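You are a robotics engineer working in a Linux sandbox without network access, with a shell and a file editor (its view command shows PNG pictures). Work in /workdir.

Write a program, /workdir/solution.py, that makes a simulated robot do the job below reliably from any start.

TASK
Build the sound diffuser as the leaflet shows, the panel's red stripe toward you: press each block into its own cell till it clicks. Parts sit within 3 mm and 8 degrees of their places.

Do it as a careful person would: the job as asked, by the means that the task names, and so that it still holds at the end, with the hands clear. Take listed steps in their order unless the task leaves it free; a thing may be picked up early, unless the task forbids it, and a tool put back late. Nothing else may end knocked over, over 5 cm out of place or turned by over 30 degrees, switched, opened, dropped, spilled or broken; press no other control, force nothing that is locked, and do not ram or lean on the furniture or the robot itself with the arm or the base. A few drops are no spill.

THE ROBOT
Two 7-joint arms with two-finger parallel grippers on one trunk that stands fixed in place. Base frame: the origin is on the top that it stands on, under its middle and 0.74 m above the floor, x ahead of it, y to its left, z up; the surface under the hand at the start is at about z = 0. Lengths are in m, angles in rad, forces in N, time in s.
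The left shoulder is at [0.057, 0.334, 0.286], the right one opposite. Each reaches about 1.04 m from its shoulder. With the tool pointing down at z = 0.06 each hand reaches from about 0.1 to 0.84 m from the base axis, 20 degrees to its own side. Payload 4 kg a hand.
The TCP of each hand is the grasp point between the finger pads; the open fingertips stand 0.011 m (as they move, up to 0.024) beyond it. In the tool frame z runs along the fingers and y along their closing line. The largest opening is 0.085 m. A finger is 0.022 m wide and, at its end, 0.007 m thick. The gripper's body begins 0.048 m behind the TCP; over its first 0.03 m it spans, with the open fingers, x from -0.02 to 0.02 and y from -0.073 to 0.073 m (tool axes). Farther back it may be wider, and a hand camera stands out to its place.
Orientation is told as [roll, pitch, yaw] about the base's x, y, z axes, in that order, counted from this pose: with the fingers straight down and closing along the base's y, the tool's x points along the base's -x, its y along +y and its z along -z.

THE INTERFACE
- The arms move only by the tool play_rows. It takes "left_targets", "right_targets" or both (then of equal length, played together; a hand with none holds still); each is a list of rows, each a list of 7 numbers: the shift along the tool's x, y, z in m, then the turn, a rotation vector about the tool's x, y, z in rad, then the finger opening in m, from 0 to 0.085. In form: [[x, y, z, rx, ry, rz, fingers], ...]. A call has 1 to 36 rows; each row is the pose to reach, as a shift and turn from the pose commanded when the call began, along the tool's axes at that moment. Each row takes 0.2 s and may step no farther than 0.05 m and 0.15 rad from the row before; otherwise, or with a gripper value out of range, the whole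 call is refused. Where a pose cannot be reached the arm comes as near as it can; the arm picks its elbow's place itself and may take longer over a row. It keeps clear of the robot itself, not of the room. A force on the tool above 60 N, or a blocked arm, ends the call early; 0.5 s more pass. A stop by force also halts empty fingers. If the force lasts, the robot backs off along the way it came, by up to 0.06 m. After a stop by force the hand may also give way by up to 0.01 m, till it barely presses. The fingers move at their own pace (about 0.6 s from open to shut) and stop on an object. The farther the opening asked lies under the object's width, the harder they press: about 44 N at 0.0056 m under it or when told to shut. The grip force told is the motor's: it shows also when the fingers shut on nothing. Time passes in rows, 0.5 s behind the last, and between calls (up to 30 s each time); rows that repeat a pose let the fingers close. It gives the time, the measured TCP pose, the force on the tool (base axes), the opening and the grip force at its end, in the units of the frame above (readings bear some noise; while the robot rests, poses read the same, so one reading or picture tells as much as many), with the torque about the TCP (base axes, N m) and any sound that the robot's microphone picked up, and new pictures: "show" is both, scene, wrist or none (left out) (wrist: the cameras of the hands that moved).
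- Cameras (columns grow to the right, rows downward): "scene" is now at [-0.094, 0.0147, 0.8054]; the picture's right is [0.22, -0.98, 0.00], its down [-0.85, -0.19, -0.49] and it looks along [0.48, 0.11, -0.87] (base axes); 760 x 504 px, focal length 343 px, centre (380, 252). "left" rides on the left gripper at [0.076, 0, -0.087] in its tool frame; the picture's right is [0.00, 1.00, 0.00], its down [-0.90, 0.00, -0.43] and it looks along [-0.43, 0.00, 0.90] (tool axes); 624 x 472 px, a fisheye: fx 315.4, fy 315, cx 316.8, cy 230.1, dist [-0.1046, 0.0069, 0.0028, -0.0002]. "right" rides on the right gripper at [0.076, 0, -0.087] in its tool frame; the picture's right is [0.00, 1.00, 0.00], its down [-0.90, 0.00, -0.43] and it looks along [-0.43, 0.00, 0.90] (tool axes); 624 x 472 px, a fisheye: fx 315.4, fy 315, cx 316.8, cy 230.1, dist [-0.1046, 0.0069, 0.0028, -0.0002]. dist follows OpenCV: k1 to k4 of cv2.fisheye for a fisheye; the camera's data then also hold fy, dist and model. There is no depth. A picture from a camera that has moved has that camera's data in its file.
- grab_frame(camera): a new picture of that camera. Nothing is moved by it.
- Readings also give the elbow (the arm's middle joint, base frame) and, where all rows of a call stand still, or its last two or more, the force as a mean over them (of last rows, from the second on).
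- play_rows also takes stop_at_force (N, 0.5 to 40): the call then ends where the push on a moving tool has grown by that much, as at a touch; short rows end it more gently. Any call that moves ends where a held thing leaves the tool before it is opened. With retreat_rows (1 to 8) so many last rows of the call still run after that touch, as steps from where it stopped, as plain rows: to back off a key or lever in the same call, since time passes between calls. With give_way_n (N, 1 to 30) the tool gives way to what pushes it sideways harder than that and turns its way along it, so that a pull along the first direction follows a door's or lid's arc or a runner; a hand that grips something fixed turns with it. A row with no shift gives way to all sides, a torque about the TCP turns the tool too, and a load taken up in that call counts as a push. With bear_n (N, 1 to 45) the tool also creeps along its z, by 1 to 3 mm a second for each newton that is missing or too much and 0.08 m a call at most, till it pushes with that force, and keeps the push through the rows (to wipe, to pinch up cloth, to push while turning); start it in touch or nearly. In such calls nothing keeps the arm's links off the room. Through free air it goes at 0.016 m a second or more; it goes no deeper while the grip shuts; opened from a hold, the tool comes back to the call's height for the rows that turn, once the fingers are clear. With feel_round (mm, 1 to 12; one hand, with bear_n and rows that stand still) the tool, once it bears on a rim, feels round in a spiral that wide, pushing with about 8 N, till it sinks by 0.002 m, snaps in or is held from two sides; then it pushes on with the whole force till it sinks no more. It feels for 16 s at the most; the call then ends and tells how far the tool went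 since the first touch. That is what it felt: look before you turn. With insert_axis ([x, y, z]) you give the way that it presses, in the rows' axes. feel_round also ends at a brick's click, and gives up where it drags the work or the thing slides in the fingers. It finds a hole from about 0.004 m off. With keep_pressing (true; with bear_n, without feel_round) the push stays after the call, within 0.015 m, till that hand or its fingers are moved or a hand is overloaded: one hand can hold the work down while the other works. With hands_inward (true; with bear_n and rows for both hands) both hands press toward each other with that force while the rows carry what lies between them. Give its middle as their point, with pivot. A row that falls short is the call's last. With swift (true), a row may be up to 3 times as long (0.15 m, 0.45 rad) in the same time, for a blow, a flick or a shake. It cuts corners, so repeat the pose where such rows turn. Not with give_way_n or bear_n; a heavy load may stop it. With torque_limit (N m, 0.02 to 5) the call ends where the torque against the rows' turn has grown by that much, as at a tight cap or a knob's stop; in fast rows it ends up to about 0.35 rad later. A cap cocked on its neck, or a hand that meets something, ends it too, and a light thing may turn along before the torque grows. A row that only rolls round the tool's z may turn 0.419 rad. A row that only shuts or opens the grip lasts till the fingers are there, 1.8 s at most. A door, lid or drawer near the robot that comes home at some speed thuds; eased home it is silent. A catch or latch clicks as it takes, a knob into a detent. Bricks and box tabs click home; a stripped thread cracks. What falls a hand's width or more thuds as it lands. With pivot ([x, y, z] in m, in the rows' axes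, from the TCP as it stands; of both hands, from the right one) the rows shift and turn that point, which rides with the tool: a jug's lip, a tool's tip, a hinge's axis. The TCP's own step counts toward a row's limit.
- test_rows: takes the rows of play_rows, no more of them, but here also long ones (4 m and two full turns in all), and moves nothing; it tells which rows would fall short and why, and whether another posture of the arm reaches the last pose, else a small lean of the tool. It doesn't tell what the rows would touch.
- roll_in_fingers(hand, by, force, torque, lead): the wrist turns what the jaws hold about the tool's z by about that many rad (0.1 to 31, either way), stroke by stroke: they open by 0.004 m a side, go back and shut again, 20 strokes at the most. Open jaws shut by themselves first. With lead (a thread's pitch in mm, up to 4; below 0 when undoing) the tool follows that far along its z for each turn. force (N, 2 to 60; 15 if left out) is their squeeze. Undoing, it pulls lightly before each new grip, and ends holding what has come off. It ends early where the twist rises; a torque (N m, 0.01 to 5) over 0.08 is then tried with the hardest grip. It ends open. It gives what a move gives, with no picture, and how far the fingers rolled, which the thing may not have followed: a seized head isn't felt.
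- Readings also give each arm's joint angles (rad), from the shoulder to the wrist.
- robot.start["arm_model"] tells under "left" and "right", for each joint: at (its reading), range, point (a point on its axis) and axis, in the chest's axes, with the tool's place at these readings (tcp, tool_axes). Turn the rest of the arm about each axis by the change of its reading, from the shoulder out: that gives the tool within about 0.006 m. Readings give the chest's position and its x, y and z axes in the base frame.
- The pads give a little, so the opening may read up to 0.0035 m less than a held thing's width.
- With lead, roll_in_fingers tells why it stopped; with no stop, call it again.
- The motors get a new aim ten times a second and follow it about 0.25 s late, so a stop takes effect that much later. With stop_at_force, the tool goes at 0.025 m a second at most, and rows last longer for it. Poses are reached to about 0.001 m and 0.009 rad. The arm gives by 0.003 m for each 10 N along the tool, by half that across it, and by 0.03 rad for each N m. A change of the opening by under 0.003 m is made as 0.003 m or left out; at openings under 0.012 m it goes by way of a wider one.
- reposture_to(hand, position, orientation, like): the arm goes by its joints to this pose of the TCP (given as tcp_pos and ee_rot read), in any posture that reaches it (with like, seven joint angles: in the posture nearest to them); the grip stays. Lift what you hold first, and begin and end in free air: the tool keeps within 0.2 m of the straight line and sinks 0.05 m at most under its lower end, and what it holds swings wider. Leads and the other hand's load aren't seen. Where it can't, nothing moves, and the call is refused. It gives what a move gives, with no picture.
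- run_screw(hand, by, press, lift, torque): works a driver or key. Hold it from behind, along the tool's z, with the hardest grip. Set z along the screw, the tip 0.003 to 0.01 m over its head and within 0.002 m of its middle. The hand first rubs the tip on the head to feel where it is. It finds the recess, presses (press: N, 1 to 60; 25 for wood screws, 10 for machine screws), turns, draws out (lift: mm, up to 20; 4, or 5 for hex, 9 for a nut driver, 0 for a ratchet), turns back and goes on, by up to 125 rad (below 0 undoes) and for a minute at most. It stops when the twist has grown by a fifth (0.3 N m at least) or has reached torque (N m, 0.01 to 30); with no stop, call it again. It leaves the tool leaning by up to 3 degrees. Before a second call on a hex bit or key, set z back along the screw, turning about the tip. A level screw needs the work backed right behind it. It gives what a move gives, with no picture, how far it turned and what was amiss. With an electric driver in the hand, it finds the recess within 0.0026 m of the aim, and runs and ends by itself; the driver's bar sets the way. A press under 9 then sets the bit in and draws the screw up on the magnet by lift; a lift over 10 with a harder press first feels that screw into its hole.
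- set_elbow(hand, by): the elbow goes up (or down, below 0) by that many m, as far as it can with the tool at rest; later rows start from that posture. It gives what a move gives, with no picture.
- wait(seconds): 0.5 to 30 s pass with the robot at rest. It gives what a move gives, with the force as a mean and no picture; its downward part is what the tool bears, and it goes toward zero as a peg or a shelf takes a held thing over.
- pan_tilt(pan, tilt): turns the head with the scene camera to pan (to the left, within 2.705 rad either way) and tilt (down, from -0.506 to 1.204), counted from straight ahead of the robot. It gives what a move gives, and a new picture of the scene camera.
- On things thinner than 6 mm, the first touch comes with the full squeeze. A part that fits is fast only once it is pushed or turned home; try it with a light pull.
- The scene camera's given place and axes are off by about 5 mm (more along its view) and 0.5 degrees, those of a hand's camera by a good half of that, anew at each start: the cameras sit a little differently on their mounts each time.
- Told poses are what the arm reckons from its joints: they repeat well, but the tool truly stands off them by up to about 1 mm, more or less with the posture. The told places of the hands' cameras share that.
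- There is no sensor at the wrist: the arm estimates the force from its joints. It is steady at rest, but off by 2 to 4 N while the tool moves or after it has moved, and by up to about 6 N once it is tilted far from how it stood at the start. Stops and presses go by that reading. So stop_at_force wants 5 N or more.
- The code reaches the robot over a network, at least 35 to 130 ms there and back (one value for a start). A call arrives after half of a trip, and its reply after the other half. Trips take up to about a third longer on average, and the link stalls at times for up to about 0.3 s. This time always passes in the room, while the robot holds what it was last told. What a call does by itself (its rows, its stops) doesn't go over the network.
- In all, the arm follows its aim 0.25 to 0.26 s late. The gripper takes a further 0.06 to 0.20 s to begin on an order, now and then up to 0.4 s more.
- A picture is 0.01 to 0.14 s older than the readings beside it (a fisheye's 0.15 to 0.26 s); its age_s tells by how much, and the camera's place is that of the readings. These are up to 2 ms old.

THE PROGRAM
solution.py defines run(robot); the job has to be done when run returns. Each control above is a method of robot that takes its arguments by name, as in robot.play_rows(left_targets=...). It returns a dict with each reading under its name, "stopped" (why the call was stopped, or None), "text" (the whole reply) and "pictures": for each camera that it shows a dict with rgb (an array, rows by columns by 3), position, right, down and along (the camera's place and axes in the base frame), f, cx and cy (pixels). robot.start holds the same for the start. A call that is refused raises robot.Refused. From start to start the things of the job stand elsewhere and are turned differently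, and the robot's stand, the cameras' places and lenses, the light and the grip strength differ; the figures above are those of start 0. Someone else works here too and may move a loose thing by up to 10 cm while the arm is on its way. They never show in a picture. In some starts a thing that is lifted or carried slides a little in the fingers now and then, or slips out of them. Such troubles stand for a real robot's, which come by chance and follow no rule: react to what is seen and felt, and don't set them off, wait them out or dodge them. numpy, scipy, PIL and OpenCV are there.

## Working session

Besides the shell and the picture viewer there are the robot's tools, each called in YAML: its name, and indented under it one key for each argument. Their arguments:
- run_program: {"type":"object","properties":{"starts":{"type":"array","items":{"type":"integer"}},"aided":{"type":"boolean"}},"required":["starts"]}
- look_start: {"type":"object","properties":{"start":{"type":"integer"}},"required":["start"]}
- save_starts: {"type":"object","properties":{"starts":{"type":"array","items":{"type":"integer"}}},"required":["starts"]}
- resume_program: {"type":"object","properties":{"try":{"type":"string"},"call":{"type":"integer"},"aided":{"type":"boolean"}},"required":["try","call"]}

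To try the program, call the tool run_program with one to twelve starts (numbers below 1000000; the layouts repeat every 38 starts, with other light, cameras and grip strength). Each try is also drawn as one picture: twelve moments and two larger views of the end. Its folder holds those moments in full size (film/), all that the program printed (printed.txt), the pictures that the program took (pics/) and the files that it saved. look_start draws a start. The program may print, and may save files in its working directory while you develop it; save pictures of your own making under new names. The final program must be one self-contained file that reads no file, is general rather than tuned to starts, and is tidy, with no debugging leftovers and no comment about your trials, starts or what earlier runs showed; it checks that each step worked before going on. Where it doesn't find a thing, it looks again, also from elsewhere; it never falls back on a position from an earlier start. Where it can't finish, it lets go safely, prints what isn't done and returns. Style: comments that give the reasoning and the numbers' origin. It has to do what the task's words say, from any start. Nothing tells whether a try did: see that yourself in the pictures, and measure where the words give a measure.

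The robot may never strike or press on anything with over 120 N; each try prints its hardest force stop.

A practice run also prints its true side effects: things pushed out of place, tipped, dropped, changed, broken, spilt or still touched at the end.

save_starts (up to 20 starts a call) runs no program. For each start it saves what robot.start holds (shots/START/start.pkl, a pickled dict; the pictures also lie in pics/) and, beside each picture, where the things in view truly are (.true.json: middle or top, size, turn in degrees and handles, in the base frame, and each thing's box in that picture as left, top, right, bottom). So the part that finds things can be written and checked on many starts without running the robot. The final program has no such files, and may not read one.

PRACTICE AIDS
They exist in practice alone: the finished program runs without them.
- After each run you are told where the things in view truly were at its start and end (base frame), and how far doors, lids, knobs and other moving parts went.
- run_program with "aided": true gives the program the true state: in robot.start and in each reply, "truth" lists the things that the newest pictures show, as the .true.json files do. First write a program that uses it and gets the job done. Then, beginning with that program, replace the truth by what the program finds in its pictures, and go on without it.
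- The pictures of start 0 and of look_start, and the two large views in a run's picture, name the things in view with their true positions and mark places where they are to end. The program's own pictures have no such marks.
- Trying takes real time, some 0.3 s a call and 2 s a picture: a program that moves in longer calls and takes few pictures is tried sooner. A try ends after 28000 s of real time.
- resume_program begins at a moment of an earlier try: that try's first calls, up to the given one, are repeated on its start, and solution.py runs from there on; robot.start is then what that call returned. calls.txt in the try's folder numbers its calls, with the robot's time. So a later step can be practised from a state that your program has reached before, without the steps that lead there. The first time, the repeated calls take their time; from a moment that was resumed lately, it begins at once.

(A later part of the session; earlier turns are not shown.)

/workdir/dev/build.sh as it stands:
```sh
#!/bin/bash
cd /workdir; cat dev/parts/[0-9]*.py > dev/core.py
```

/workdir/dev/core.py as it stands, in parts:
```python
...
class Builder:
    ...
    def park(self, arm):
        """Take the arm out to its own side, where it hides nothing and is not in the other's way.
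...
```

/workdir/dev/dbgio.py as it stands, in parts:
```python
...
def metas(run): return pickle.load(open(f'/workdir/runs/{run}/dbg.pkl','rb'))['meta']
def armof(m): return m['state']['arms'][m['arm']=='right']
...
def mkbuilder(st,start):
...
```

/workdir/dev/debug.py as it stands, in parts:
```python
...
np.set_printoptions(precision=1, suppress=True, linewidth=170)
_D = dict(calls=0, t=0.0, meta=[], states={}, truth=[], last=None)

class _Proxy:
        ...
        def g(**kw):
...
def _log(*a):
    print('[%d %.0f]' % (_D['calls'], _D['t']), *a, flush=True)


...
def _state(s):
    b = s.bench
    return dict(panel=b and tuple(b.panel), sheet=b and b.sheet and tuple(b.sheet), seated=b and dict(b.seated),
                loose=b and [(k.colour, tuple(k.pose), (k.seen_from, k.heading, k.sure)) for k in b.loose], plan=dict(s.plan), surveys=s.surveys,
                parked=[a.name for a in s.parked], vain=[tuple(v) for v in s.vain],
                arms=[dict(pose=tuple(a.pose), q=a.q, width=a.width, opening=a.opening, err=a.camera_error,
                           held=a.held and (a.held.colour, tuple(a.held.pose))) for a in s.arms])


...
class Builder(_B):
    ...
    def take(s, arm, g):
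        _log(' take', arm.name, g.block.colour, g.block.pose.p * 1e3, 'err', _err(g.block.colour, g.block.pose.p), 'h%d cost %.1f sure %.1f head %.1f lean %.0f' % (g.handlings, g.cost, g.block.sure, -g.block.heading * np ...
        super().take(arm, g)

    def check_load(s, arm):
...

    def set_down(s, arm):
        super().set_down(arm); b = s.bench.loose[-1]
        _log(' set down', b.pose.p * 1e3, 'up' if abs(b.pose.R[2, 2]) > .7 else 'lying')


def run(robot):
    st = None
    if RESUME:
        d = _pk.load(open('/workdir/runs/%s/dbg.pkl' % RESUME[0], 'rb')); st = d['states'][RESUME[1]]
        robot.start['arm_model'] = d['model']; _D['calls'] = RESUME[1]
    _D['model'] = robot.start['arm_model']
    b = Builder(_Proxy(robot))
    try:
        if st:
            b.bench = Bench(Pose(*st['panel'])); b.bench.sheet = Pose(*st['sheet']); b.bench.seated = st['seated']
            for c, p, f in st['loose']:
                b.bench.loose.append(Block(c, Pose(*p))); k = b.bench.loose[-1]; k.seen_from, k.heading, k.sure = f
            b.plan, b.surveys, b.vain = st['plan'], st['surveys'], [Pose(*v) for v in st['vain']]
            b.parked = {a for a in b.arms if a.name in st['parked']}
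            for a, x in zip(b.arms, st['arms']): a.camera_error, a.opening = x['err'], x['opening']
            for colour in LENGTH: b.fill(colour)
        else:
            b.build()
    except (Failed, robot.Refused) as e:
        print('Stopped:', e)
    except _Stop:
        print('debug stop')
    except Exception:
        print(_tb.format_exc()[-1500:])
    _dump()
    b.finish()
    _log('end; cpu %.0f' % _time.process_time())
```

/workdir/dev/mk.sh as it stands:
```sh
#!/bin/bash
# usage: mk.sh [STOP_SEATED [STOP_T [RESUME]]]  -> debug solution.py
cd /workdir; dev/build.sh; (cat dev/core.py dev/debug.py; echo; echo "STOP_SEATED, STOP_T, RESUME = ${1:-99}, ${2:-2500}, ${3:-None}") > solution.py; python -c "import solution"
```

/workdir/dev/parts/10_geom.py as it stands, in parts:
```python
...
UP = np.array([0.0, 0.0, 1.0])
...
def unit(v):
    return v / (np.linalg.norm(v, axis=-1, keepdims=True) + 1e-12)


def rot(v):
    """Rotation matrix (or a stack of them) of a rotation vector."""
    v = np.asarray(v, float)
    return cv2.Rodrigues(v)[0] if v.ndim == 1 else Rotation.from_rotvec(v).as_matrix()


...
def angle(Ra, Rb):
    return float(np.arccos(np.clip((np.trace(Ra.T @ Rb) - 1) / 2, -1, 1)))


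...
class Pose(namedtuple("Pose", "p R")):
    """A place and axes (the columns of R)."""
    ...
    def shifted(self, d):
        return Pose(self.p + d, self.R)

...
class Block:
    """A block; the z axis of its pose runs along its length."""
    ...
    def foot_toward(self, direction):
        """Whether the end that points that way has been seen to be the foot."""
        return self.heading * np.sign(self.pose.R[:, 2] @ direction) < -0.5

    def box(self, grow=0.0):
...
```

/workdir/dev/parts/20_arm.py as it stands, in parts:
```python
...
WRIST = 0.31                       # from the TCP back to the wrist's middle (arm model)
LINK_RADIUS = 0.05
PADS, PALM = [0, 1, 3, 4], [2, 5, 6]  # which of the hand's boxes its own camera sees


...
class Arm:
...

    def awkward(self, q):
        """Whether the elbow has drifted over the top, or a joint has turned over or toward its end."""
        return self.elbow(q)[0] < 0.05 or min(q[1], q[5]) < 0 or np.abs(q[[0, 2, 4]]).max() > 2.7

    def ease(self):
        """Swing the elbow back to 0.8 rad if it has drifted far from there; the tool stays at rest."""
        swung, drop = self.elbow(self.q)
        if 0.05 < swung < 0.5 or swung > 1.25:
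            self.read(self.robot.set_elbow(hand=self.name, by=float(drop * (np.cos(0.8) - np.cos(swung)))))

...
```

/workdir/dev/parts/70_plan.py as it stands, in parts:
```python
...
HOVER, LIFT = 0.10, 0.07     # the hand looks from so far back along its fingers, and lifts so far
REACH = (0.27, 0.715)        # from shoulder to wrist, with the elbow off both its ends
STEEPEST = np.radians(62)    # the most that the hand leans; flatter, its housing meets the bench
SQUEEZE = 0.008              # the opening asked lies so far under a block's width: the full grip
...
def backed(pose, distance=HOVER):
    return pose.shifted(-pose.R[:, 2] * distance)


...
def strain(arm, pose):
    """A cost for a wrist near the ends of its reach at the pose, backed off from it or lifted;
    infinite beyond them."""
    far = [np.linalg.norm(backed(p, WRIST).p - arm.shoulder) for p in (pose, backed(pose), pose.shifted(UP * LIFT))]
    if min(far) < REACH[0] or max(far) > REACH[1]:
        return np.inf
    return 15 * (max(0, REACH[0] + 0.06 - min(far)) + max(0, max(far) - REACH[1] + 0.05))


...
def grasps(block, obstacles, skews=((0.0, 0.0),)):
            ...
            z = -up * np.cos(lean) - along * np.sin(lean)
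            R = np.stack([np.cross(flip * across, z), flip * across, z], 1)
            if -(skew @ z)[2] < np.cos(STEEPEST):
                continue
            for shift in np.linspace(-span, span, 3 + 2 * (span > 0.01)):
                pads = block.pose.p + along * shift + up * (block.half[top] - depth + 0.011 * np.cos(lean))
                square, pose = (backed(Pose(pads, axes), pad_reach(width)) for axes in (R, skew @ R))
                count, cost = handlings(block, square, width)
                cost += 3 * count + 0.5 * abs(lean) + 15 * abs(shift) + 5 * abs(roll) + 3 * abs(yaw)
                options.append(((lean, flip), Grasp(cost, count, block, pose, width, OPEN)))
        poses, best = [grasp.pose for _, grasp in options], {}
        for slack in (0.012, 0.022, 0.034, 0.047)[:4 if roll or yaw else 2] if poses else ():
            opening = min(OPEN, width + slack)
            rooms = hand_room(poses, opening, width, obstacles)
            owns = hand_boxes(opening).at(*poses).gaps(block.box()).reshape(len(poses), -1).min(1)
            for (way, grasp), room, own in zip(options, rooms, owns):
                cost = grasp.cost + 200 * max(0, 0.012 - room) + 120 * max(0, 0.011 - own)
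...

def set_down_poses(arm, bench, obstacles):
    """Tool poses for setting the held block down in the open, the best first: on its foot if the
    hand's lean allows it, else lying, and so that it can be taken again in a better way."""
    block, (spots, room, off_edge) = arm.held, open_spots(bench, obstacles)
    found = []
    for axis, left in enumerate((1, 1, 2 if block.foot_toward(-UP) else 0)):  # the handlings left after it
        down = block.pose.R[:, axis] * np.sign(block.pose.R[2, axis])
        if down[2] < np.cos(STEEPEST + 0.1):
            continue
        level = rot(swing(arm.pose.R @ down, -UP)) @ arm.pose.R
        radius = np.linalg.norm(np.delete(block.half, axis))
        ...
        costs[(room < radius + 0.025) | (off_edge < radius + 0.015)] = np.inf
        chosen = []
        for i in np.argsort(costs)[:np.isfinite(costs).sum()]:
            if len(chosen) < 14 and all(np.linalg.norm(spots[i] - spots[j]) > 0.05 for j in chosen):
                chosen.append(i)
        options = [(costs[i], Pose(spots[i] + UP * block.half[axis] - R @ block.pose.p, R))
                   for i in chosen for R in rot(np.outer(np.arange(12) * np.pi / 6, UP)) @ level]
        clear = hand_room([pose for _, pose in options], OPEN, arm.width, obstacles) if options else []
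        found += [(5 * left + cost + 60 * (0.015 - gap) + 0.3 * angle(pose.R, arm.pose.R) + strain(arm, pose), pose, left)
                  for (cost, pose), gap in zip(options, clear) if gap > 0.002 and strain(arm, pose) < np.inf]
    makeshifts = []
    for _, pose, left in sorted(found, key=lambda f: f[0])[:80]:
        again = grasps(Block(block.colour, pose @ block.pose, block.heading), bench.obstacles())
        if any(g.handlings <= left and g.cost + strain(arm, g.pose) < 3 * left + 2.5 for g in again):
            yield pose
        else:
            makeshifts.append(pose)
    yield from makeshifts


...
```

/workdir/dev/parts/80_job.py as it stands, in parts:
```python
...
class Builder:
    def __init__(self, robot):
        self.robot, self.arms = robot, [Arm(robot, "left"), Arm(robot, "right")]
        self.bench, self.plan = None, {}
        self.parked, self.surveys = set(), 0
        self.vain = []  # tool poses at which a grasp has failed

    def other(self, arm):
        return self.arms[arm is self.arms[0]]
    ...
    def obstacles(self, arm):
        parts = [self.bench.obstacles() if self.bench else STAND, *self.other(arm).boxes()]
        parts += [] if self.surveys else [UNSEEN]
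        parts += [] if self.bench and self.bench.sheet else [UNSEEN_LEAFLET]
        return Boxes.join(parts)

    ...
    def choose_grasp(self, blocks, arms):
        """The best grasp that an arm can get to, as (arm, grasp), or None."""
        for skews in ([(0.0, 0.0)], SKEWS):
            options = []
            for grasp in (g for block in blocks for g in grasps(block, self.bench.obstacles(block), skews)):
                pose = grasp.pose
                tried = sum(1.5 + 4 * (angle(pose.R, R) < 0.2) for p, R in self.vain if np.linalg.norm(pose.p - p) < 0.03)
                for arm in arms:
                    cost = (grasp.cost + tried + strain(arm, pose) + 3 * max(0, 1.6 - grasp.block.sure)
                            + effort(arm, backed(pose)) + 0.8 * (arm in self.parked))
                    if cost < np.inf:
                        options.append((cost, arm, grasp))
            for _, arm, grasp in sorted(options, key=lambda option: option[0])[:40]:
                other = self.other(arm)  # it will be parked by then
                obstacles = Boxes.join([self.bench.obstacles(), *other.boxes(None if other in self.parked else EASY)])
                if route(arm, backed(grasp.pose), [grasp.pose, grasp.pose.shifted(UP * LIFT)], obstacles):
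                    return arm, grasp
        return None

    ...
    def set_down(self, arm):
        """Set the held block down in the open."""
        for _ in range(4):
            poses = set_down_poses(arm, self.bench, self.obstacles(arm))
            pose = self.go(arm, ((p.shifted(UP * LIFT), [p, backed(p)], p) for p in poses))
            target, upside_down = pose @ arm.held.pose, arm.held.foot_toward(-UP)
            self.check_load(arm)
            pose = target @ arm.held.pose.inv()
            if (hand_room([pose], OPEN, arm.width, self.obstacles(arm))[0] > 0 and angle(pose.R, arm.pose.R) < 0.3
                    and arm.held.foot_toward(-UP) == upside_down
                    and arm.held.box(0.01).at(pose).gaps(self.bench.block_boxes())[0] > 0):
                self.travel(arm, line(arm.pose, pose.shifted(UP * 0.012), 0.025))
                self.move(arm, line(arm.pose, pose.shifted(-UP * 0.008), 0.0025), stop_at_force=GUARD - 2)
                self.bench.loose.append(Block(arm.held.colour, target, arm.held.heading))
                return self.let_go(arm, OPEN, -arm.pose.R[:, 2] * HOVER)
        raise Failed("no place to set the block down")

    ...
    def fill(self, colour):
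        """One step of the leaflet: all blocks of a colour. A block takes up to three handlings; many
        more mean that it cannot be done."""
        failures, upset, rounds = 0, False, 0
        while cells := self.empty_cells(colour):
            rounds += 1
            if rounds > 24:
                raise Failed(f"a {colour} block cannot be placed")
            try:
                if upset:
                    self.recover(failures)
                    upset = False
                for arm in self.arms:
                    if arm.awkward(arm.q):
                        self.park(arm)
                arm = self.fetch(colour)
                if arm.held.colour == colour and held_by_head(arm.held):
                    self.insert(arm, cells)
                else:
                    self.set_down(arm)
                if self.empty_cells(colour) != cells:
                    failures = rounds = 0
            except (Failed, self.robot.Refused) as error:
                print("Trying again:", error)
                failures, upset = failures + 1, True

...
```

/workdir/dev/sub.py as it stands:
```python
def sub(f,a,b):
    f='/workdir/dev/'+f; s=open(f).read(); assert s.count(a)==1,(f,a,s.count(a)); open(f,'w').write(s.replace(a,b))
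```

View /workdir/dev/v.jpg

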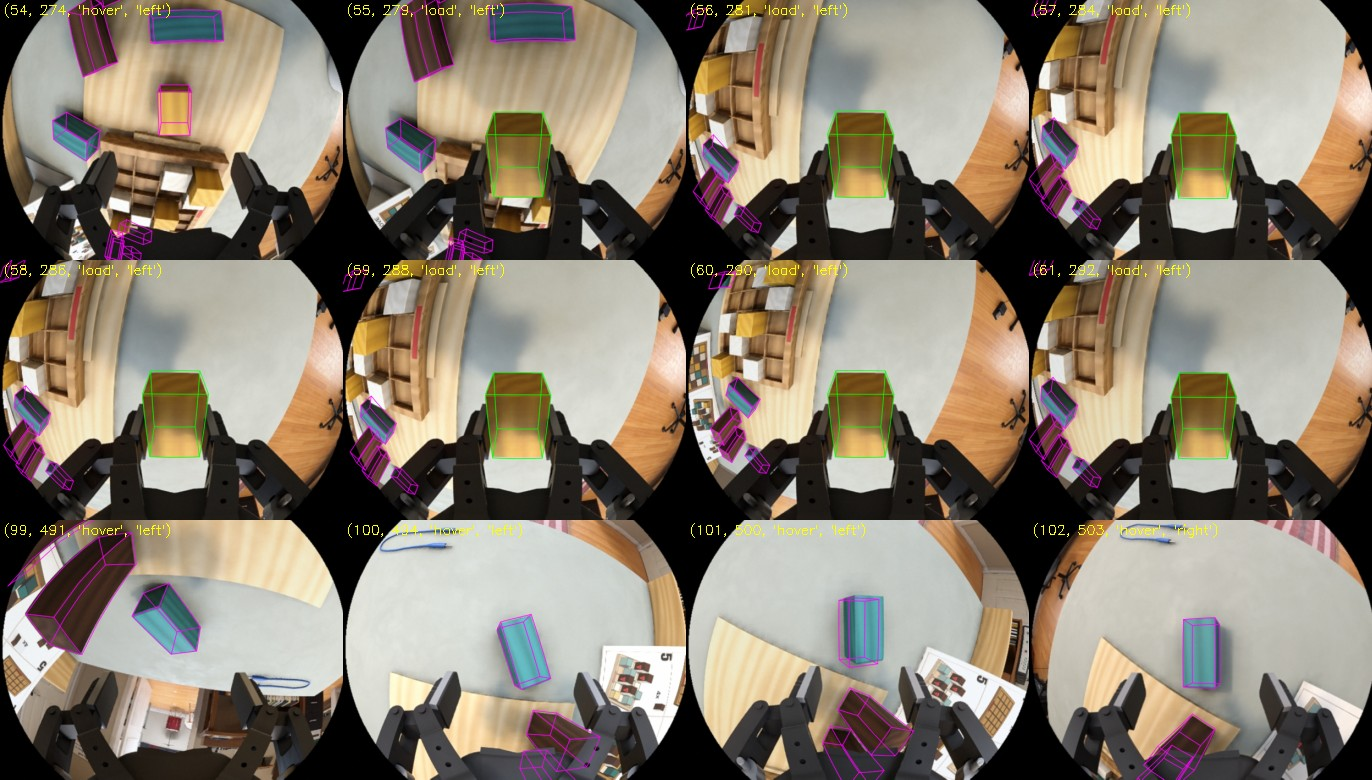

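```bash
cd /workdir/dev; cat > e1.py <<'E'
from sub import sub
sub('parts/10_geom.py','''        """Whether the end that points that way has been seen to be the foot."""
        return self.heading * np.sign(self.pose.R[:, 2] @ direction) < -0.5
''','''        """Whether an end points that way and has been seen to be the foot."""
        way = self.pose.R[:, 2] @ direction
        return abs(way) > 0.2 and self.heading * np.sign(way) < -0.5
''')
sub('parts/20_arm.py','''    def awkward(self, q):''','''    def stretch(self, pose):
        """At this pose, the distance from shoulder to wrist and how far the wrist bends with the elbow at ease."""
        upper, fore = np.linalg.norm(np.diff(self.points[[1, 3, 5]], axis=0), axis=1)
        axis = pose.p - pose.R[:, 2] * WRIST - self.shoulder
        far = np.linalg.norm(axis)
        axis, along = axis / far, np.clip((far ** 2 + fore ** 2 - upper ** 2) / (2 * far * fore), -1, 1)
        elbow = rot(axis * -self.side * EASY_SWING) @ unit(UP - axis * axis[2])
        return far, np.arccos((axis * along - elbow * np.sqrt(1 - along ** 2)) @ pose.R[:, 2])

    def awkward(self, q):''')
sub('parts/20_arm.py','''        """Swing the elbow back to 0.8 rad if it has drifted far from there; the tool stays at rest."""''','''        """Swing the elbow back if it has drifted far from where it is at ease; the tool stays at rest."""''')
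sub('parts/20_arm.py','np.cos(0.8) - np.cos(swung)','np.cos(EASY_SWING) - np.cos(swung)')
sub('parts/20_arm.py','''LINK_RADIUS = 0.05
''','''LINK_RADIUS = 0.05
EASY_SWING = 0.8                   # rad; with the elbow so far out, all joints have room both ways
''')
sub('parts/70_plan.py','''    """A cost for a wrist near the ends of its reach at the pose, backed off from it or lifted;
    infinite beyond them."""
    far = [np.linalg.norm(backed(p, WRIST).p - arm.shoulder) for p in (pose, backed(pose), pose.shifted(UP * LIFT))]
    if min(far) < REACH[0] or max(far) > REACH[1]:
        return np.inf
    return 15 * (max(0, REACH[0] + 0.06 - min(far)) + max(0, max(far) - REACH[1] + 0.05))
''','''    """A cost for a wrist near the ends of its reach or its bend at the pose, backed off from it or
    lifted; infinite beyond them."""
    far, bend = zip(*(arm.stretch(p) for p in (pose, backed(pose), pose.shifted(UP * LIFT))))
    if min(far) < REACH[0] or max(far) > REACH[1] or max(bend) > BEND + 0.2:
        return np.inf
    return (15 * max(0, REACH[0] + 0.06 - min(far)) + 15 * max(0, max(far) - REACH[1] + 0.05)
            + 6 * max(0, max(bend) - BEND + 0.3))


def tried(earlier, pose):
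    """A cost for being near poses that have been of no use."""
    return sum(1.5 + 4 * (angle(pose.R, R) < 0.2) for p, R in earlier if np.linalg.norm(pose.p - p) < 0.03)
''')
sub('parts/70_plan.py','''STEEPEST =''','''BEND = 2.04                  # the end of the wrist's bend (arm model)
HANDLING = 5.0               # what one more handling costs; more than any awkward grasp or long way
STEEPEST =''')
sub('parts/70_plan.py','cost += 3 * count +','cost += HANDLING * count +')
sub('parts/70_plan.py','def set_down_poses(arm, bench, obstacles):','def set_down_poses(arm, bench, obstacles, used):')
sub('parts/70_plan.py','''    hand's lean allows it, else lying, and so that it can be taken again in a better way."""''','''    hand's lean allows it, else lying, and so that it can be taken again in a better way. used: poses
    that have not led on."""''')
sub('parts/70_plan.py','''        found += [(5 * left + cost + 60 * (0.015 - gap) + 0.3 * angle(pose.R, arm.pose.R) + strain(arm, pose), pose, left)
                  for (cost, pose), gap in zip(options, clear) if gap > 0.002 and strain(arm, pose) < np.inf]
''','''        for (cost, pose), gap in zip(options, clear):
            cost += 60 * (0.015 - gap) + 0.3 * angle(pose.R, arm.pose.R) + strain(arm, pose) + tried(used, pose)
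            if gap > 0.002 and cost < np.inf:
                found.append((HANDLING * left + cost, pose, left))
''')
sub('parts/70_plan.py','< 3 * left + 2.5 for','< HANDLING * left + 2.5 for')
sub('parts/80_job.py','''                tried = sum(1.5 + 4 * (angle(pose.R, R) < 0.2) for p, R in self.vain if np.linalg.norm(pose.p - p) < 0.03)
                for arm in arms:
                    cost = (grasp.cost + tried + strain(arm, pose) + 3 * max(0, 1.6 - grasp.block.sure)
''','''                for arm in arms:
                    cost = (grasp.cost + tried(self.vain, pose) + strain(arm, pose) + 10 * max(0, 1.6 - grasp.block.sure)
''')
sub('parts/80_job.py','''        self.vain = []  # tool poses at which a grasp has failed
''','''        self.vain = []  # tool poses at which a grasp has failed
        self.used = []  # tool poses at which a block was set down since the last one went in
''')
sub('parts/80_job.py','set_down_poses(arm, self.bench, self.obstacles(arm))','set_down_poses(arm, self.bench, self.obstacles(arm), self.used)')
sub('parts/80_job.py','''                self.bench.loose.append(Block(arm.held.colour, target, arm.held.heading))
''','''                self.bench.loose.append(Block(arm.held.colour, target, arm.held.heading))
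                self.used.append(pose)
''')
sub('parts/80_job.py','''                    failures = rounds = 0
''','''                    failures, rounds, self.used = 0, 0, []
''')
sub('debug.py',"held=a.held and (a.held.colour, tuple(a.held.pose))","held=a.held and (a.held.colour, tuple(a.held.pose), a.held.heading)")
E
python e1.py; ./build.sh
cat > t1.py <<'E'
from dbgio import *
np.set_printoptions(precision=2)
M=metas('011_start0'); b=mkbuilder(M[20]['state'],0)
for m in M[20:100:6]:
    a=b.arms[m['arm']=='right']; x=armof(m); print(m['arm'],'swing %.2f'%a.elbow(x['q'])[0],'q6 %.2f'%x['q'][5],'pred %.2f'%a.stretch(Pose(*x['pose']))[1])
E
python t1.py
sed -i 's/^pickle.dump(L,open(.layouts38.pkl.,.wb.))//; s/^    print(s,len(T).*/&; pickle.dump(L,open("layouts38.pkl","wb"))/' mklay38.py
sed -i 's/^    L\[s\]=/    if len(T)==16 and not any(np.linalg.norm(b.pose.p[:2]-[.735,-.1])<.07 for b in B.loose): B.loose.append(Block("brown",Pose(np.array([.735,-.1,.0615]),np.eye(3))))\n&/' mklay38.py
nohup python mklay38.py > mklay.log 2>&1 &
timeout 560 python t_fake.py 3 6 7 10
```

```text
right swing 0.62 q6 1.16 pred 1.26
left swing 1.00 q6 1.28 pred 1.11
left swing 1.02 q6 1.36 pred 1.24
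right swing -0.37 q6 1.02 pred 1.22
right swing 1.20 q6 0.15 pred 0.29
left swing 0.67 q6 1.02 pred 1.05
left swing 0.19 q6 1.44 pred 1.93
left swing 0.82 q6 1.39 pred 1.40
left swing 1.41 q6 1.48 pred 1.41
left swing 0.75 q6 0.87 pred 0.92
left swing 0.74 q6 1.02 pred 1.08
left swing 0.71 q6 1.00 pred 1.08
left swing 0.69 q6 0.99 pred 1.08
left swing 0.66 q6 0.98 pred 1.08
3 seated 17 takes 33 parks 8 pics 95 rep 3 elb 27 calls 393 t 939 cpu 12
6 seated 17 takes 35 parks 10 pics 101 rep 4 elb 26 calls 419 t 1033 cpu 15
Trying again: no way for the left arm
7 seated 17 takes 36 parks 9 pics 105 rep 5 elb 29 calls 423 t 1012 cpu 20
10 seated 17 takes 35 parks 8 pics 101 rep 4 elb 27 calls 410 t 981 cpu 16
```

```bash
cd /workdir/dev; cat > e1.py <<'E'
from sub import sub
sub('debug.py',"""    print('[%d %.0f]' % (_D['calls'], _D['t']), *a, flush=True)
""","""    with open('log.txt', 'a') as f: _print('[%d %.0f]' % (_D['calls'], _D['t']), *a, file=f)


_print = print


def print(*a):
    _log('!!', *a); _print('[%d]' % _D['calls'], *a)
""")
sub('debug.py',"""        super().take(arm, g)
""","""        try: super().take(arm, g)
        except Failed:
            _log('  take failed w %.1f' % (arm.width * 1e3), 'off', (arm.pose.p - g.pose.p) * 1e3, 'opening %.0f' % (g.opening * 1e3)); raise
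""")
sub('debug.py',"""    _log('end; cpu %.0f' % _time.process_time())""","""    _log('end; cpu %.0f' % _time.process_time(), 'wall %.0f' % (_time.time() - _T0))""")
sub('debug.py',"_D = dict(","_T0 = _time.time()\n_D = dict(")
sub('debug.py',"    def set_down(s, arm):","""    def park(s, arm):
        if arm not in s.parked: _log('  park', arm.name, arm.q)
        super().park(arm)

    def set_down(s, arm):""")
E
python e1.py; ./mk.sh 99 3000
```

```text
(no output)
```

run_program:
  starts: [38,39,40,42,43,44]

```text
start 38: the program ran to its end; ended at 1648 s after 795 calls; force stops 0; side effects: none; picture: runs/012_start38/film.png
truly, at the start (base frame, m): white diffuser block middle [0.258, 0.112, 0.024], turned -48.0 degrees; white diffuser block middle [0.207, 0.014, 0.024], turned 20.0 degrees; white diffuser block middle [0.241, 0.221, 0.015], turned -117.0 degrees; white diffuser block middle [0.612, 0.07, 0.024], turned -168.0 degrees; white diffuser block middle [0.728, 0.126, 0.024], turned -16.0 degrees; yellow diffuser block middle [0.812, -0.027, 0.019], turned 123.0 degrees; yellow diffuser block middle [0.064, 0.122, 0.027], turned -180.0 degrees; yellow diffuser block middle [0.116, 0.06, 0.028], turned 86.0 degrees; yellow diffuser block middle [0.6, 0.173, 0.019], turned -171.0 degrees; teal diffuser block middle [0.367, 0.151, 0.025], turned 90.0 degrees; teal diffuser block middle [0.74, 0.014, 0.028], turned -2.0 degrees; teal diffuser block middle [0.532, 0.143, 0.026], turned 90.0 degrees; teal diffuser block middle [0.445, -0.148, 0.028], turned -86.0 degrees; brown diffuser block middle [0.105, -0.1, 0.062], turned -180.0 degrees; brown diffuser block middle [0.166, -0.119, 0.028], turned -102.0 degrees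; brown diffuser block middle [0.666, -0.1, 0.062], turned -179.0 degrees
truly, at the end (base frame, m): white diffuser block middle [0.379, 0.053, 0.042], turned -91.0 degrees; white diffuser block middle [0.337, 0.011, 0.042], turned 0.0 degrees; white diffuser block middle [0.463, -0.031, 0.042], turned -90.0 degrees; white diffuser block middle [0.421, -0.073, 0.042], turned 0.0 degrees; yellow diffuser block middle [0.505, -0.073, 0.055], turned 90.0 degrees; yellow diffuser block middle [0.337, 0.053, 0.055], turned 0.0 degrees; yellow diffuser block middle [0.379, -0.031, 0.055], turned -89.0 degrees; yellow diffuser block middle [0.421, 0.011, 0.055], turned -90.0 degrees; teal diffuser block middle [0.463, 0.011, 0.067], turned 90.0 degrees; teal diffuser block middle [0.505, 0.053, 0.067], turned 90.0 degrees; teal diffuser block middle [0.379, -0.073, 0.067], turned 0.0 degrees; teal diffuser block middle [0.337, -0.031, 0.067], turned 90.0 degrees; brown diffuser block middle [0.379, 0.011, 0.08], turned 179.0 degrees; brown diffuser block middle [0.421, 0.053, 0.08], turned -90.0 degrees; brown diffuser block middle [0.505, -0.031, 0.08], turned -91.0 degrees; brown diffuser block middle [0.463, -0.073, 0.08], turned -180.0 degrees
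[152] Trying again: the block did not click, so it is upside down
[159] Trying again: no way for the left arm
[399] Trying again: the left arm was stopped on its way
[577] Trying again: the block slipped out of the fingers
[584] Trying again: the block slipped out of the fingers
[602] View left out: no way for the right arm
[650] Trying again: the block slipped out of the fingers
[718] Trying again: the block slipped out of the fingers
[795] Done: every block is pressed home in its cell.

start 39: the program ran to its end; ended at 1583 s after 755 calls; force stops 0; side effects: none; picture: runs/012_start39/film.png
truly, at the start (base frame, m): white diffuser block middle [0.131, 0.044, 0.024], turned -63.0 degrees; white diffuser block middle [0.212, 0.059, 0.024], turned 93.0 degrees; white diffuser block middle [0.377, 0.143, 0.021], turned -15.0 degrees; white diffuser block middle [0.603, 0.146, 0.02], turned -117.0 degrees; white diffuser block middle [0.61, 0.054, 0.024], turned -99.0 degrees; yellow diffuser block middle [0.755, 0.165, 0.019], turned 137.0 degrees; yellow diffuser block middle [0.054, 0.15, 0.019], turned -162.0 degrees; yellow diffuser block middle [0.271, 0.164, 0.019], turned -167.0 degrees; yellow diffuser block middle [0.825, 0.063, 0.019], turned 50.0 degrees; teal diffuser block middle [0.174, 0.135, 0.027], turned 90.0 degrees; teal diffuser block middle [0.513, 0.171, 0.024], turned 90.0 degrees; teal diffuser block middle [0.754, 0.03, 0.028], turned -17.0 degrees; teal diffuser block middle [0.593, -0.131, 0.028], turned -144.0 degrees; brown diffuser block middle [0.115, -0.16, 0.026], turned -90.0 degrees; brown diffuser block middle [0.214, -0.085, 0.028], turned -81.0 degrees; brown diffuser block middle [0.593,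 -0.063, 0.028], turned -104.0 degrees
truly, at the end (base frame, m): white diffuser block middle [0.38, 0.053, 0.042], turned -90.0 degrees; white diffuser block middle [0.338, 0.011, 0.042], turned 90.0 degrees; white diffuser block middle [0.464, -0.031, 0.042], turned 0.0 degrees; white diffuser block middle [0.422, -0.073, 0.042], turned -90.0 degrees; yellow diffuser block middle [0.422, 0.011, 0.055], turned 90.0 degrees; yellow diffuser block middle [0.38, -0.031, 0.055], turned -180.0 degrees; yellow diffuser block middle [0.338, 0.053, 0.055], turned 90.0 degrees; yellow diffuser block middle [0.506, -0.073, 0.055], turned 0.0 degrees; teal diffuser block middle [0.38, -0.073, 0.067], turned -90.0 degrees; teal diffuser block middle [0.506, 0.053, 0.067], turned 0.0 degrees; teal diffuser block middle [0.464, 0.011, 0.067], turned 180.0 degrees; teal diffuser block middle [0.338, -0.031, 0.067], turned 0.0 degrees; brown diffuser block middle [0.422, 0.053, 0.08], turned 0.0 degrees; brown diffuser block middle [0.38, 0.011, 0.08], turned 0.0 degrees; brown diffuser block middle [0.464, -0.073, 0.08], turned 0.0 degrees; brown diffuser block middle [0.506, -0.031, 0.08], turned 90.0 degrees
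[286] Trying again: the block slipped out of the fingers
[485] Trying again: the block slipped out of the fingers
[585] Trying again: the block slipped out of the fingers
[654] Trying again: the block slipped out of the fingers
[667] Trying again: the block slipped out of the fingers
[692] Trying again: the block slipped out of the fingers
[709] View left out: no way for the right arm
[755] Done: every block is pressed home in its cell.

start 40: the program ran to its end; ended at 1269 s after 591 calls; force stops 0; side effects: none; picture: runs/012_start40/film.png
truly, at the start (base frame, m): white diffuser block middle [0.156, 0.234, 0.015], turned -1.0 degrees; white diffuser block middle [0.145, 0.017, 0.024], turned 95.0 degrees; white diffuser block middle [0.347, 0.191, 0.015], turned -172.0 degrees; white diffuser block middle [0.83, 0.052, 0.015], turned -174.0 degrees; white diffuser block middle [0.813, -0.019, 0.015], turned -55.0 degrees; yellow diffuser block middle [0.812, 0.123, 0.019], turned -121.0 degrees; yellow diffuser block middle [0.103, 0.072, 0.028], turned -51.0 degrees; yellow diffuser block middle [0.179, 0.171, 0.019], turned 92.0 degrees; yellow diffuser block middle [0.624, 0.049, 0.028], turned -155.0 degrees; teal diffuser block middle [0.299, 0.141, 0.025], turned 90.0 degrees; teal diffuser block middle [0.576, 0.181, 0.019], turned -38.0 degrees; teal diffuser block middle [0.653, 0.156, 0.019], turned -176.0 degrees; teal diffuser block middle [0.597, -0.1, 0.049], turned -178.0 degrees; brown diffuser block middle [0.105, -0.1, 0.062], turned -180.0 degrees; brown diffuser block middle [0.232, -0.099, 0.028], turned -91.0 degrees; brown diffuser block middle [0.666, -0.1, 0.062], turned -179.0 degrees
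truly, at the end (base frame, m): white diffuser block middle [0.336, 0.01, 0.042], turned 0.0 degrees; white diffuser block middle [0.42, -0.073, 0.042], turned 89.0 degrees; white diffuser block middle [0.378, 0.052, 0.042], turned -180.0 degrees; white diffuser block middle [0.462, -0.031, 0.042], turned -180.0 degrees; white diffuser block middle [0.504, 0.011, 0.042], turned -89.0 degrees; yellow diffuser block middle [0.504, -0.073, 0.055], turned 0.0 degrees; yellow diffuser block middle [0.336, 0.052, 0.055], turned 90.0 degrees; yellow diffuser block middle [0.378, -0.032, 0.055], turned 91.0 degrees; yellow diffuser block middle [0.42, 0.011, 0.055], turned 90.0 degrees; teal diffuser block middle [0.378, -0.074, 0.067], turned 0.0 degrees; teal diffuser block middle [0.336, -0.032, 0.067], turned -90.0 degrees; teal diffuser block middle [0.504, 0.053, 0.067], turned 89.0 degrees; teal diffuser block middle [0.462, 0.011, 0.067], turned -180.0 degrees; brown diffuser block middle [0.378, 0.01, 0.08], turned -180.0 degrees; brown diffuser block middle [0.462, -0.073, 0.08], turned 0.0 degrees; brown diffuser block middle [0.504, -0.031, 0.08], turned -180.0 degrees
[123] Trying again: the fingers did not shut on the white block's faces
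[132] Trying again: the fingers did not shut on the white block's faces
[141] Trying again: the fingers did not shut on the white block's faces
[160] View left out: no way for the right arm
[167] Trying again: the fingers did not shut on the white block's faces
[177] Trying again: the fingers did not shut on the white block's faces
[591] Done: every block is pressed home in its cell.

start 42: the program ran to its end; ended at 1345 s after 663 calls; force stops 0; side effects: none; picture: runs/012_start42/film.png
truly, at the start (base frame, m): white diffuser block middle [0.175, -0.018, 0.024], turned 65.0 degrees; white diffuser block middle [0.31, 0.146, 0.02], turned 97.0 degrees; white diffuser block middle [0.052, 0.185, 0.015], turned 175.0 degrees; white diffuser block middle [0.615, 0.146, 0.021], turned 134.0 degrees; white diffuser block middle [0.677, -0.012, 0.024], turned 101.0 degrees; yellow diffuser block middle [0.572, 0.058, 0.028], turned -96.0 degrees; yellow diffuser block middle [0.103, 0.035, 0.028], turned 77.0 degrees; yellow diffuser block middle [0.243, -0.01, 0.037], turned -180.0 degrees; yellow diffuser block middle [0.795, 0.159, 0.019], turned 127.0 degrees; teal diffuser block middle [0.19, 0.161, 0.024], turned 90.0 degrees; teal diffuser block middle [0.8, -0.018, 0.024], turned 0.0 degrees; teal diffuser block middle [0.529, 0.126, 0.028], turned 109.0 degrees; teal diffuser block middle [0.348, -0.187, 0.019], turned 116.0 degrees; brown diffuser block middle [0.105, -0.1, 0.062], turned -180.0 degrees; brown diffuser block middle [0.182, -0.133, 0.028], turned -87.0 degrees; brown diffuser block middle [0.633, -0.086, 0.028], turned -115.0 degrees
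truly, at the end (base frame, m): white diffuser block middle [0.419, -0.073, 0.042], turned 90.0 degrees; white diffuser block middle [0.376, 0.053, 0.042], turned 90.0 degrees; white diffuser block middle [0.334, 0.011, 0.042], turned -180.0 degrees; white diffuser block middle [0.502, 0.011, 0.042], turned 90.0 degrees; white diffuser block middle [0.461, -0.031, 0.042], turned 91.0 degrees; yellow diffuser block middle [0.503, -0.073, 0.055], turned 90.0 degrees; yellow diffuser block middle [0.418, 0.011, 0.055], turned -179.0 degrees; yellow diffuser block middle [0.334, 0.053, 0.055], turned -180.0 degrees; yellow diffuser block middle [0.377, -0.031, 0.055], turned 90.0 degrees; teal diffuser block middle [0.335, -0.031, 0.067], turned 90.0 degrees; teal diffuser block middle [0.377, -0.073, 0.067], turned -180.0 degrees; teal diffuser block middle [0.502, 0.053, 0.067], turned 91.0 degrees; teal diffuser block middle [0.46, 0.011, 0.067], turned 89.0 degrees; brown diffuser block middle [0.376, 0.011, 0.08], turned -180.0 degrees; brown diffuser block middle [0.461, -0.073, 0.08], turned 0.0 degrees; brown diffuser block middle [0.503, -0.031, 0.08], turned 90.0 degrees
[156] Trying again: no way for the left arm
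[404] Trying again: the teal block is no longer there
[663] Done: every block is pressed home in its cell.

start 43: the program ran to its end; ended at 1431 s after 657 calls; force stops 0; side effects: none; picture: runs/012_start43/film.png
truly, at the start (base frame, m): white diffuser block middle [0.301, 0.137, 0.022], turned -57.0 degrees; white diffuser block middle [0.2, 0.145, 0.02], turned 21.0 degrees; white diffuser block middle [0.26, 0.053, 0.024], turned -33.0 degrees; white diffuser block middle [0.561, 0.143, 0.02], turned 84.0 degrees; white diffuser block middle [0.778, 0.065, 0.022], turned 112.0 degrees; yellow diffuser block middle [0.703, 0.055, 0.028], turned 46.0 degrees; yellow diffuser block middle [0.101, 0.172, 0.019], turned -175.0 degrees; yellow diffuser block middle [0.141, 0.003, 0.028], turned 125.0 degrees; yellow diffuser block middle [0.578, 0.082, 0.028], turned -23.0 degrees; teal diffuser block middle [0.032, 0.127, 0.024], turned 180.0 degrees; teal diffuser block middle [0.627, 0.16, 0.024], turned 90.0 degrees; teal diffuser block middle [0.707, 0.156, 0.023], turned 96.0 degrees; teal diffuser block middle [0.597, -0.1, 0.049], turned -178.0 degrees; brown diffuser block middle [0.102, -0.117, 0.028], turned -165.0 degrees; brown diffuser block middle [0.194, -0.108, 0.028], turned -87.0 degrees; brown diffuser block middle [0.677, -0.07, 0.028], turned 12.0 degrees
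truly, at the end (base frame, m): white diffuser block middle [0.461, -0.031, 0.042], turned -91.0 degrees; white diffuser block middle [0.377, 0.053, 0.042], turned 0.0 degrees; white diffuser block middle [0.335, 0.011, 0.042], turned 0.0 degrees; white diffuser block middle [0.419, -0.073, 0.042], turned 89.0 degrees; yellow diffuser block middle [0.503, -0.074, 0.055], turned 89.0 degrees; yellow diffuser block middle [0.419, 0.011, 0.055], turned 89.0 degrees; yellow diffuser block middle [0.335, 0.053, 0.055], turned 89.0 degrees; yellow diffuser block middle [0.377, -0.031, 0.055], turned -90.0 degrees; teal diffuser block middle [0.377, -0.073, 0.067], turned 90.0 degrees; teal diffuser block middle [0.503, 0.052, 0.067], turned 90.0 degrees; teal diffuser block middle [0.335, -0.031, 0.067], turned -1.0 degrees; teal diffuser block middle [0.461, 0.01, 0.067], turned 180.0 degrees; brown diffuser block middle [0.377, 0.011, 0.08], turned 89.0 degrees; brown diffuser block middle [0.419, 0.053, 0.08], turned 89.0 degrees; brown diffuser block middle [0.503, -0.032, 0.08], turned 90.0 degrees; brown diffuser block middle [0.461, -0.073, 0.08], turned 0.0 degrees
solution.py:1704: RuntimeWarning: invalid value encountered in arccos
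  _log(' take', arm.name, g.block.colour, g.block.pose.p * 1e3, 'err', _err(g.block.colour, g.block.pose.p), 'h%d cost %.1f sure %.1f head %.1f lean %.0f' % (g.handlings, g.cost, g.block.sure, -g.block.heading * np.sign(g.block.pose.R[:, 2] @ g.pose.R[:, 2]), np.degrees(np.arccos(-g.pose.R[2, 2]))))
[241] Trying again: the right arm was stopped on its way
[313] Trying again: the block did not click, so it is upside down
[335] Trying again: no way for the right arm
[397] Trying again: the teal block is no longer there
[444] Trying again: the left arm was stopped on its way
[464] Trying again: the teal block is no longer there
[624] Trying again: the left arm was stopped on its way
[657] Done: every block is pressed home in its cell.

start 44: the program ran to its end; ended at 1247 s after 607 calls; force stops 0; side effects: none; picture: runs/012_start44/film.png
truly, at the start (base frame, m): white diffuser block middle [0.095, 0.04, 0.024], turned 165.0 degrees; white diffuser block middle [0.24, -0.018, 0.024], turned 89.0 degrees; white diffuser block middle [0.282, 0.271, 0.015], turned 88.0 degrees; white diffuser block middle [0.778, -0.035, 0.022], turned -12.0 degrees; white diffuser block middle [0.678, 0.108, 0.024], turned -125.0 degrees; yellow diffuser block middle [0.801, 0.152, 0.019], turned 10.0 degrees; yellow diffuser block middle [0.253, 0.176, 0.019], turned 179.0 degrees; yellow diffuser block middle [0.26, 0.051, 0.028], turned -63.0 degrees; yellow diffuser block middle [0.669, 0.032, 0.028], turned -156.0 degrees; teal diffuser block middle [0.097, 0.178, 0.019], turned 123.0 degrees; teal diffuser block middle [0.501, 0.154, 0.025], turned 90.0 degrees; teal diffuser block middle [0.816, 0.082, 0.019], turned -101.0 degrees; teal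 diffuser block middle [0.482, -0.198, 0.019], turned -157.0 degrees; brown diffuser block middle [0.09, -0.146, 0.028], turned -93.0 degrees; brown diffuser block middle [0.163, -0.132, 0.028], turned -85.0 degrees; brown diffuser block middle [0.659, -0.089, 0.028], turned -74.0 degrees
truly, at the end (base frame, m): white diffuser block middle [0.42, -0.073, 0.042], turned -180.0 degrees; white diffuser block middle [0.336, 0.011, 0.042], turned 90.0 degrees; white diffuser block middle [0.378, 0.053, 0.042], turned 90.0 degrees; white diffuser block middle [0.462, -0.031, 0.042], turned 90.0 degrees; white diffuser block middle [0.504, 0.011, 0.042], turned -90.0 degrees; yellow diffuser block middle [0.504, -0.073, 0.055], turned 90.0 degrees; yellow diffuser block middle [0.336, 0.053, 0.055], turned 90.0 degrees; yellow diffuser block middle [0.378, -0.031, 0.055], turned 91.0 degrees; yellow diffuser block middle [0.42, 0.011, 0.055], turned -179.0 degrees; teal diffuser block middle [0.504, 0.053, 0.067], turned 91.0 degrees; teal diffuser block middle [0.462, 0.011, 0.067], turned 90.0 degrees; teal diffuser block middle [0.378, -0.073, 0.067], turned -90.0 degrees; teal diffuser block middle [0.336, -0.031, 0.067], turned 90.0 degrees; brown diffuser block middle [0.462, -0.073, 0.08], turned 0.0 degrees; brown diffuser block middle [0.504, -0.031, 0.08], turned 0.0 degrees; brown diffuser block middle [0.378, 0.011, 0.08], turned 0.0 degrees
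[196] Trying again: the fingers did not shut on the yellow block's faces
[607] Done: every block is pressed home in its cell.
```

```bash
cd /workdir; tail -qn1 runs/012_*/log.txt; cat dev/mklay.log | tail -c 200; echo; cat > dev/lg.sh <<'E'
#!/bin/bash
# lg.sh RUN FROM TO
awk -v a=$2 -v b=$3 '{n=substr($1,2)+0} n>=a && n<=b' /workdir/runs/$1/log.txt | sed 's/err None//; s/touch by as much.*/touch/; s/it sank and bears.*/sank/; s/  */ /g' | cut -c1-${4:-150}
E
chmod +x dev/lg.sh; dev/lg.sh 012_start38 125 175; echo; dev/lg.sh 012_start38 385 410; echo; dev/lg.sh 012_start38 565 660;  dev/lg.sh 012_start38 710 730
```

```text
[795 1648] end; cpu 113 wall 2489
[755 1583] end; cpu 112 wall 2491
[591 1269] end; cpu 104 wall 2026
[663 1345] end; cpu 112 wall 2104
[657 1431] end; cpu 120 wall 2340
[607 1247] end; cpu 91 wall 2043
; 20 16 []; 21 16 [101]; 22 16 []; 23 16 [101]; 24 16 []; 25 16 [104]; 26 16 []; 27 16 []; 28 16 []; 29 16 [101]; 30 16 []; 31 16 [104]; 32 16 []; 33 16 []; 34 16 []; 35 16 [101]; 36 16 []; 37 16 []; 
[128 287] load shift [ 0.4 -0.9 -1.4] turn 0.8 w 38.1 head -0.0 
[130 292] load shift [ 0.8 -0.2 -0.5] turn 0.2 w 38.1 head -0.0 
[132 296] l 7.0 [464.9 256.1 31.4] F [-1.8 0.2 2.9] w 38.1 g 26 touch
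[134 298] set down [460. 240. 27.5] up
[134 298] fetch yellow [5, 4, 4, 4]
[137 304] take left yellow [459.2 238.7 27.5] h0 cost 0.0 sure 1.9 head -0.0 lean 0
[144 318] load shift [-2. -1.5 1.9] turn 2.6 w 38.1 head 0.3 
[146 323] l 9.0 [336. 49.8 85.1] F [-0.1 -1. 1.5] w 38.1 g 25 touch
[147 324] l 19.0 [336.2 50.2 84.3] F [-2. -0.8 -0.8] w 38.1 g 26 touch
[147 324] lowered True click False off seat [ 0.4 1.1 -1.3] block at [337.3 53. 54.5]
[152 332] l 32.0 [337.7 51.2 106.3] F [-0.9 -1.4 2.8] w 0.0 g 21 touch
[152 332] !! Trying again: the block did not click, so it is upside down
[155 335] fetch yellow [5, 4, 4, 4]
[159 346] !! Trying again: no way for the left arm
[160 346] park left [-0.6 0.7 -1.4 2.1 0.5 0.7 -2.7]
[162 351] fetch yellow [5, 4, 4, 4]
[164 355] take left yellow [335.4 53.1 56.8] h3 cost 16.3 sure 1.9 head -6.0 lean 4
[169 365] load shift [1.5 0.2 1.5] turn 3.7 w 38.1 head -8.0 
[171 367] load shift [-0.3 0. 0.1] turn 0.3 w 38.1 head -9.7 
[173 371] l 7.0 [440. 239.6 58.4] F [-1.1 -2.3 1.9] w 38.1 g 25 touch
[175 374] set down [440. 240. 27.5] up
[175 374] fetch yellow [5, 4, 4, 4]
[175 374] park left [-0.5 0.7 -1.1 1.8 0.7 1.1 -0.9]

[387 838] take left teal [460.1 239.1 40. ] h0 cost 0.0 sure 2.0 head 0.7 lean 0
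[394 852] load shift [-0.6 -0.6 0.4] turn 1.2 w 38.1 head 0.7 
[397 860] l 19.0 [503.9 50.2 96.4] F [-3.2 1.1 21.9] w 38.1 g 26 snap None
[397 860] lowered True click True off seat [ 0.2 -1.7 -11.9] block at [504.2 54.1 67. ]
[399 863] !! Trying again: the left arm was stopped on its way
[402 865] fetch teal [5, 4, 4, 4]
[404 869] take left teal [533. 142.3 26.3] h1 cost 6.4 sure 2.0 head -0.4 lean 52
[409 878] load shift [ 0.6 -0.9 1.1] turn 3.9 w 38.1 head -0.4 

[565 1197] l 19.0 [378.7 10.1 135.8] F [-2.1 -2.8 0.9] w 38.1 g 26 snap touch
[565 1197] lowered True click True off seat [-0.7 -0.5 -0.8] block at [380. 12.1 79.5]
[568 1200] fetch brown [5, 4, 4, 4]
[568 1200] park left [ 0.1 0.8 -1.1 1.6 0.7 1.3 0.2]
[572 1210] take right brown [ 667.5 -100.5 61.5] h0 cost 0.0 sure 1.9 head 0.0 lean 0
[577 1221] r [513.6 -32.8 251. ] F [-0.2 2.2 -0.8] w 30.1 g 0 thud the held thing left the tool; the commanded pose is now the 
[577 1221] !! Trying again: the block slipped out of the fingers
[578 1221] fetch brown [5, 4, 4, 4]
[580 1223] take right brown [572.8 -59.1 61.5] h0 cost 0.0 sure 1.9 head 0.0 lean 0
[584 1232] r [573.4 -59.2 186.5] F [-1.7 -0.5 -0.7] w 27.6 g 0 the held thing left the tool; the commanded pose is now the 
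[584 1232] take failed w 27.6 off [ 0.6 -0.1 70.7] opening 60
[584 1232] !! Trying again: the block slipped out of the fingers
[585 1232] park right [ 0.1 0.9 -1. 1.1 0.7 1.4 -0.9]
[595 1253] park left [-0.1 1.3 -2.2 2.2 0.8 1.8 0.8]
[602 1271] !! View left out: no way for the right arm
[602 1271] survey 2 plan True [5, 4, 4, 4] cpu 98
[602 1271] fetch brown [5, 4, 4, 4]
[604 1275] take right brown [ 738. -101. 61.5] h1 cost 5.4 sure 1.9 head 0.0 lean 15
[609 1285] load shift [ 0.7 -0.6 -1.8] turn 0.1 w 38.1 head 1.0 
[611 1288] load shift [-0.1 0.1 -0. ] turn 0.0 w 38.1 head 2.2 
[613 1292] r 7.0 [ 438. -219.7 105.7] F [-0.8 3. 4.1] w 38.1 g 25 touch
[615 1295] set down [ 440. -220. 52.5] up
[615 1295] fetch brown [5, 4, 4, 4]
[618 1298] take right brown [ 440.5 -220.5 52.5] h0 cost 0.0 sure 1.9 head 2.2 lean 0
[624 1310] load shift [ 1. -0.5 -1.4] turn 0.0 w 38.1 head 2.5 
[626 1317] r 9.0 [465. -72.6 134.9] F [-2. 0.9 0. ] w 38.1 g 25 touch
[627 1318] r 19.0 [465.4 -72.8 133.5] F [1.1 1.2 0.7] w 38.1 g 25 snap touch
[627 1318] lowered True click True off seat [ 0.7 -0.1 1.1] block at [463.7 -73.2 79.5]
[630 1321] fetch brown [5, 4, 4, 4]
[632 1327] take right brown [635.9 -29.4 28. ] h1 cost 6.8 sure 2.0 head -0.0 lean 30
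[637 1336] load shift [ 2. 1. -1.7] turn 0.1 w 38.1 head -0.0 
[640 1343] load shift [-0.1 -1.3 -1. ] turn 0.5 w 38.1 head -0.0 
[642 1347] r 7.0 [214.3 233.6 57.6] F [0.5 3.2 2.9] w 38.1 g 25 touch
[644 1350] set down [200. 240. 52.5] up
[644 1350] fetch brown [5, 4, 4, 4]
[646 1353] take right brown [198.3 240.9 52.5] h0 cost 0.0 sure 1.9 head -0.0 lean 0
[650 1362] r [198.4 241. 172.3] F [-0.4 0.1 -1.1] w 30.4 g 0 the held thing left the tool; the commanded pose is now the 
[650 1362] take failed w 30.4 off [ 0.1 0.1 65.5] opening 60
[650 1362] !! Trying again: the block slipped out of the fingers
[651 1362] fetch brown [5, 4, 4, 4]
[653 1364] take right brown [200. 243.5 52.5] h0 cost 0.0 sure 1.9 head 0.0 lean 0
[659 1376] load shift [-0.8 0.3 -0.8] turn 0.3 w 38.5 head -1.0 
[711 1488] take left brown [520.4 219.4 19. ] h1 cost 6.4 sure 1.2 head 2.7 lean 30
[716 1498] load shift [ 0.4 -0.3 -1.9] turn 0.5 w 38.1 head 2.8 
[718 1502] l [527.3 203.1 117.2] F [ 0.2 -0.5 0.2] w 30.4 g 0 the held thing left the tool; the commanded pose is now the 
[718 1502] !! Trying again: the block slipped out of the fingers
[721 1505] fetch brown [5, 4, 4, 4]
[723 1507] take left brown [602.6 205.1 19. ] h1 cost 6.6 sure 2.0 head 0.0 lean 30
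[728 1516] load shift [ 2.1 -0.5 -0.1] turn 1.4 w 38.1 head 0.0 
[730 1522] load shift [-1.4 0.7 -1.2] turn 2.5 w 38.1 head 0.0 
```

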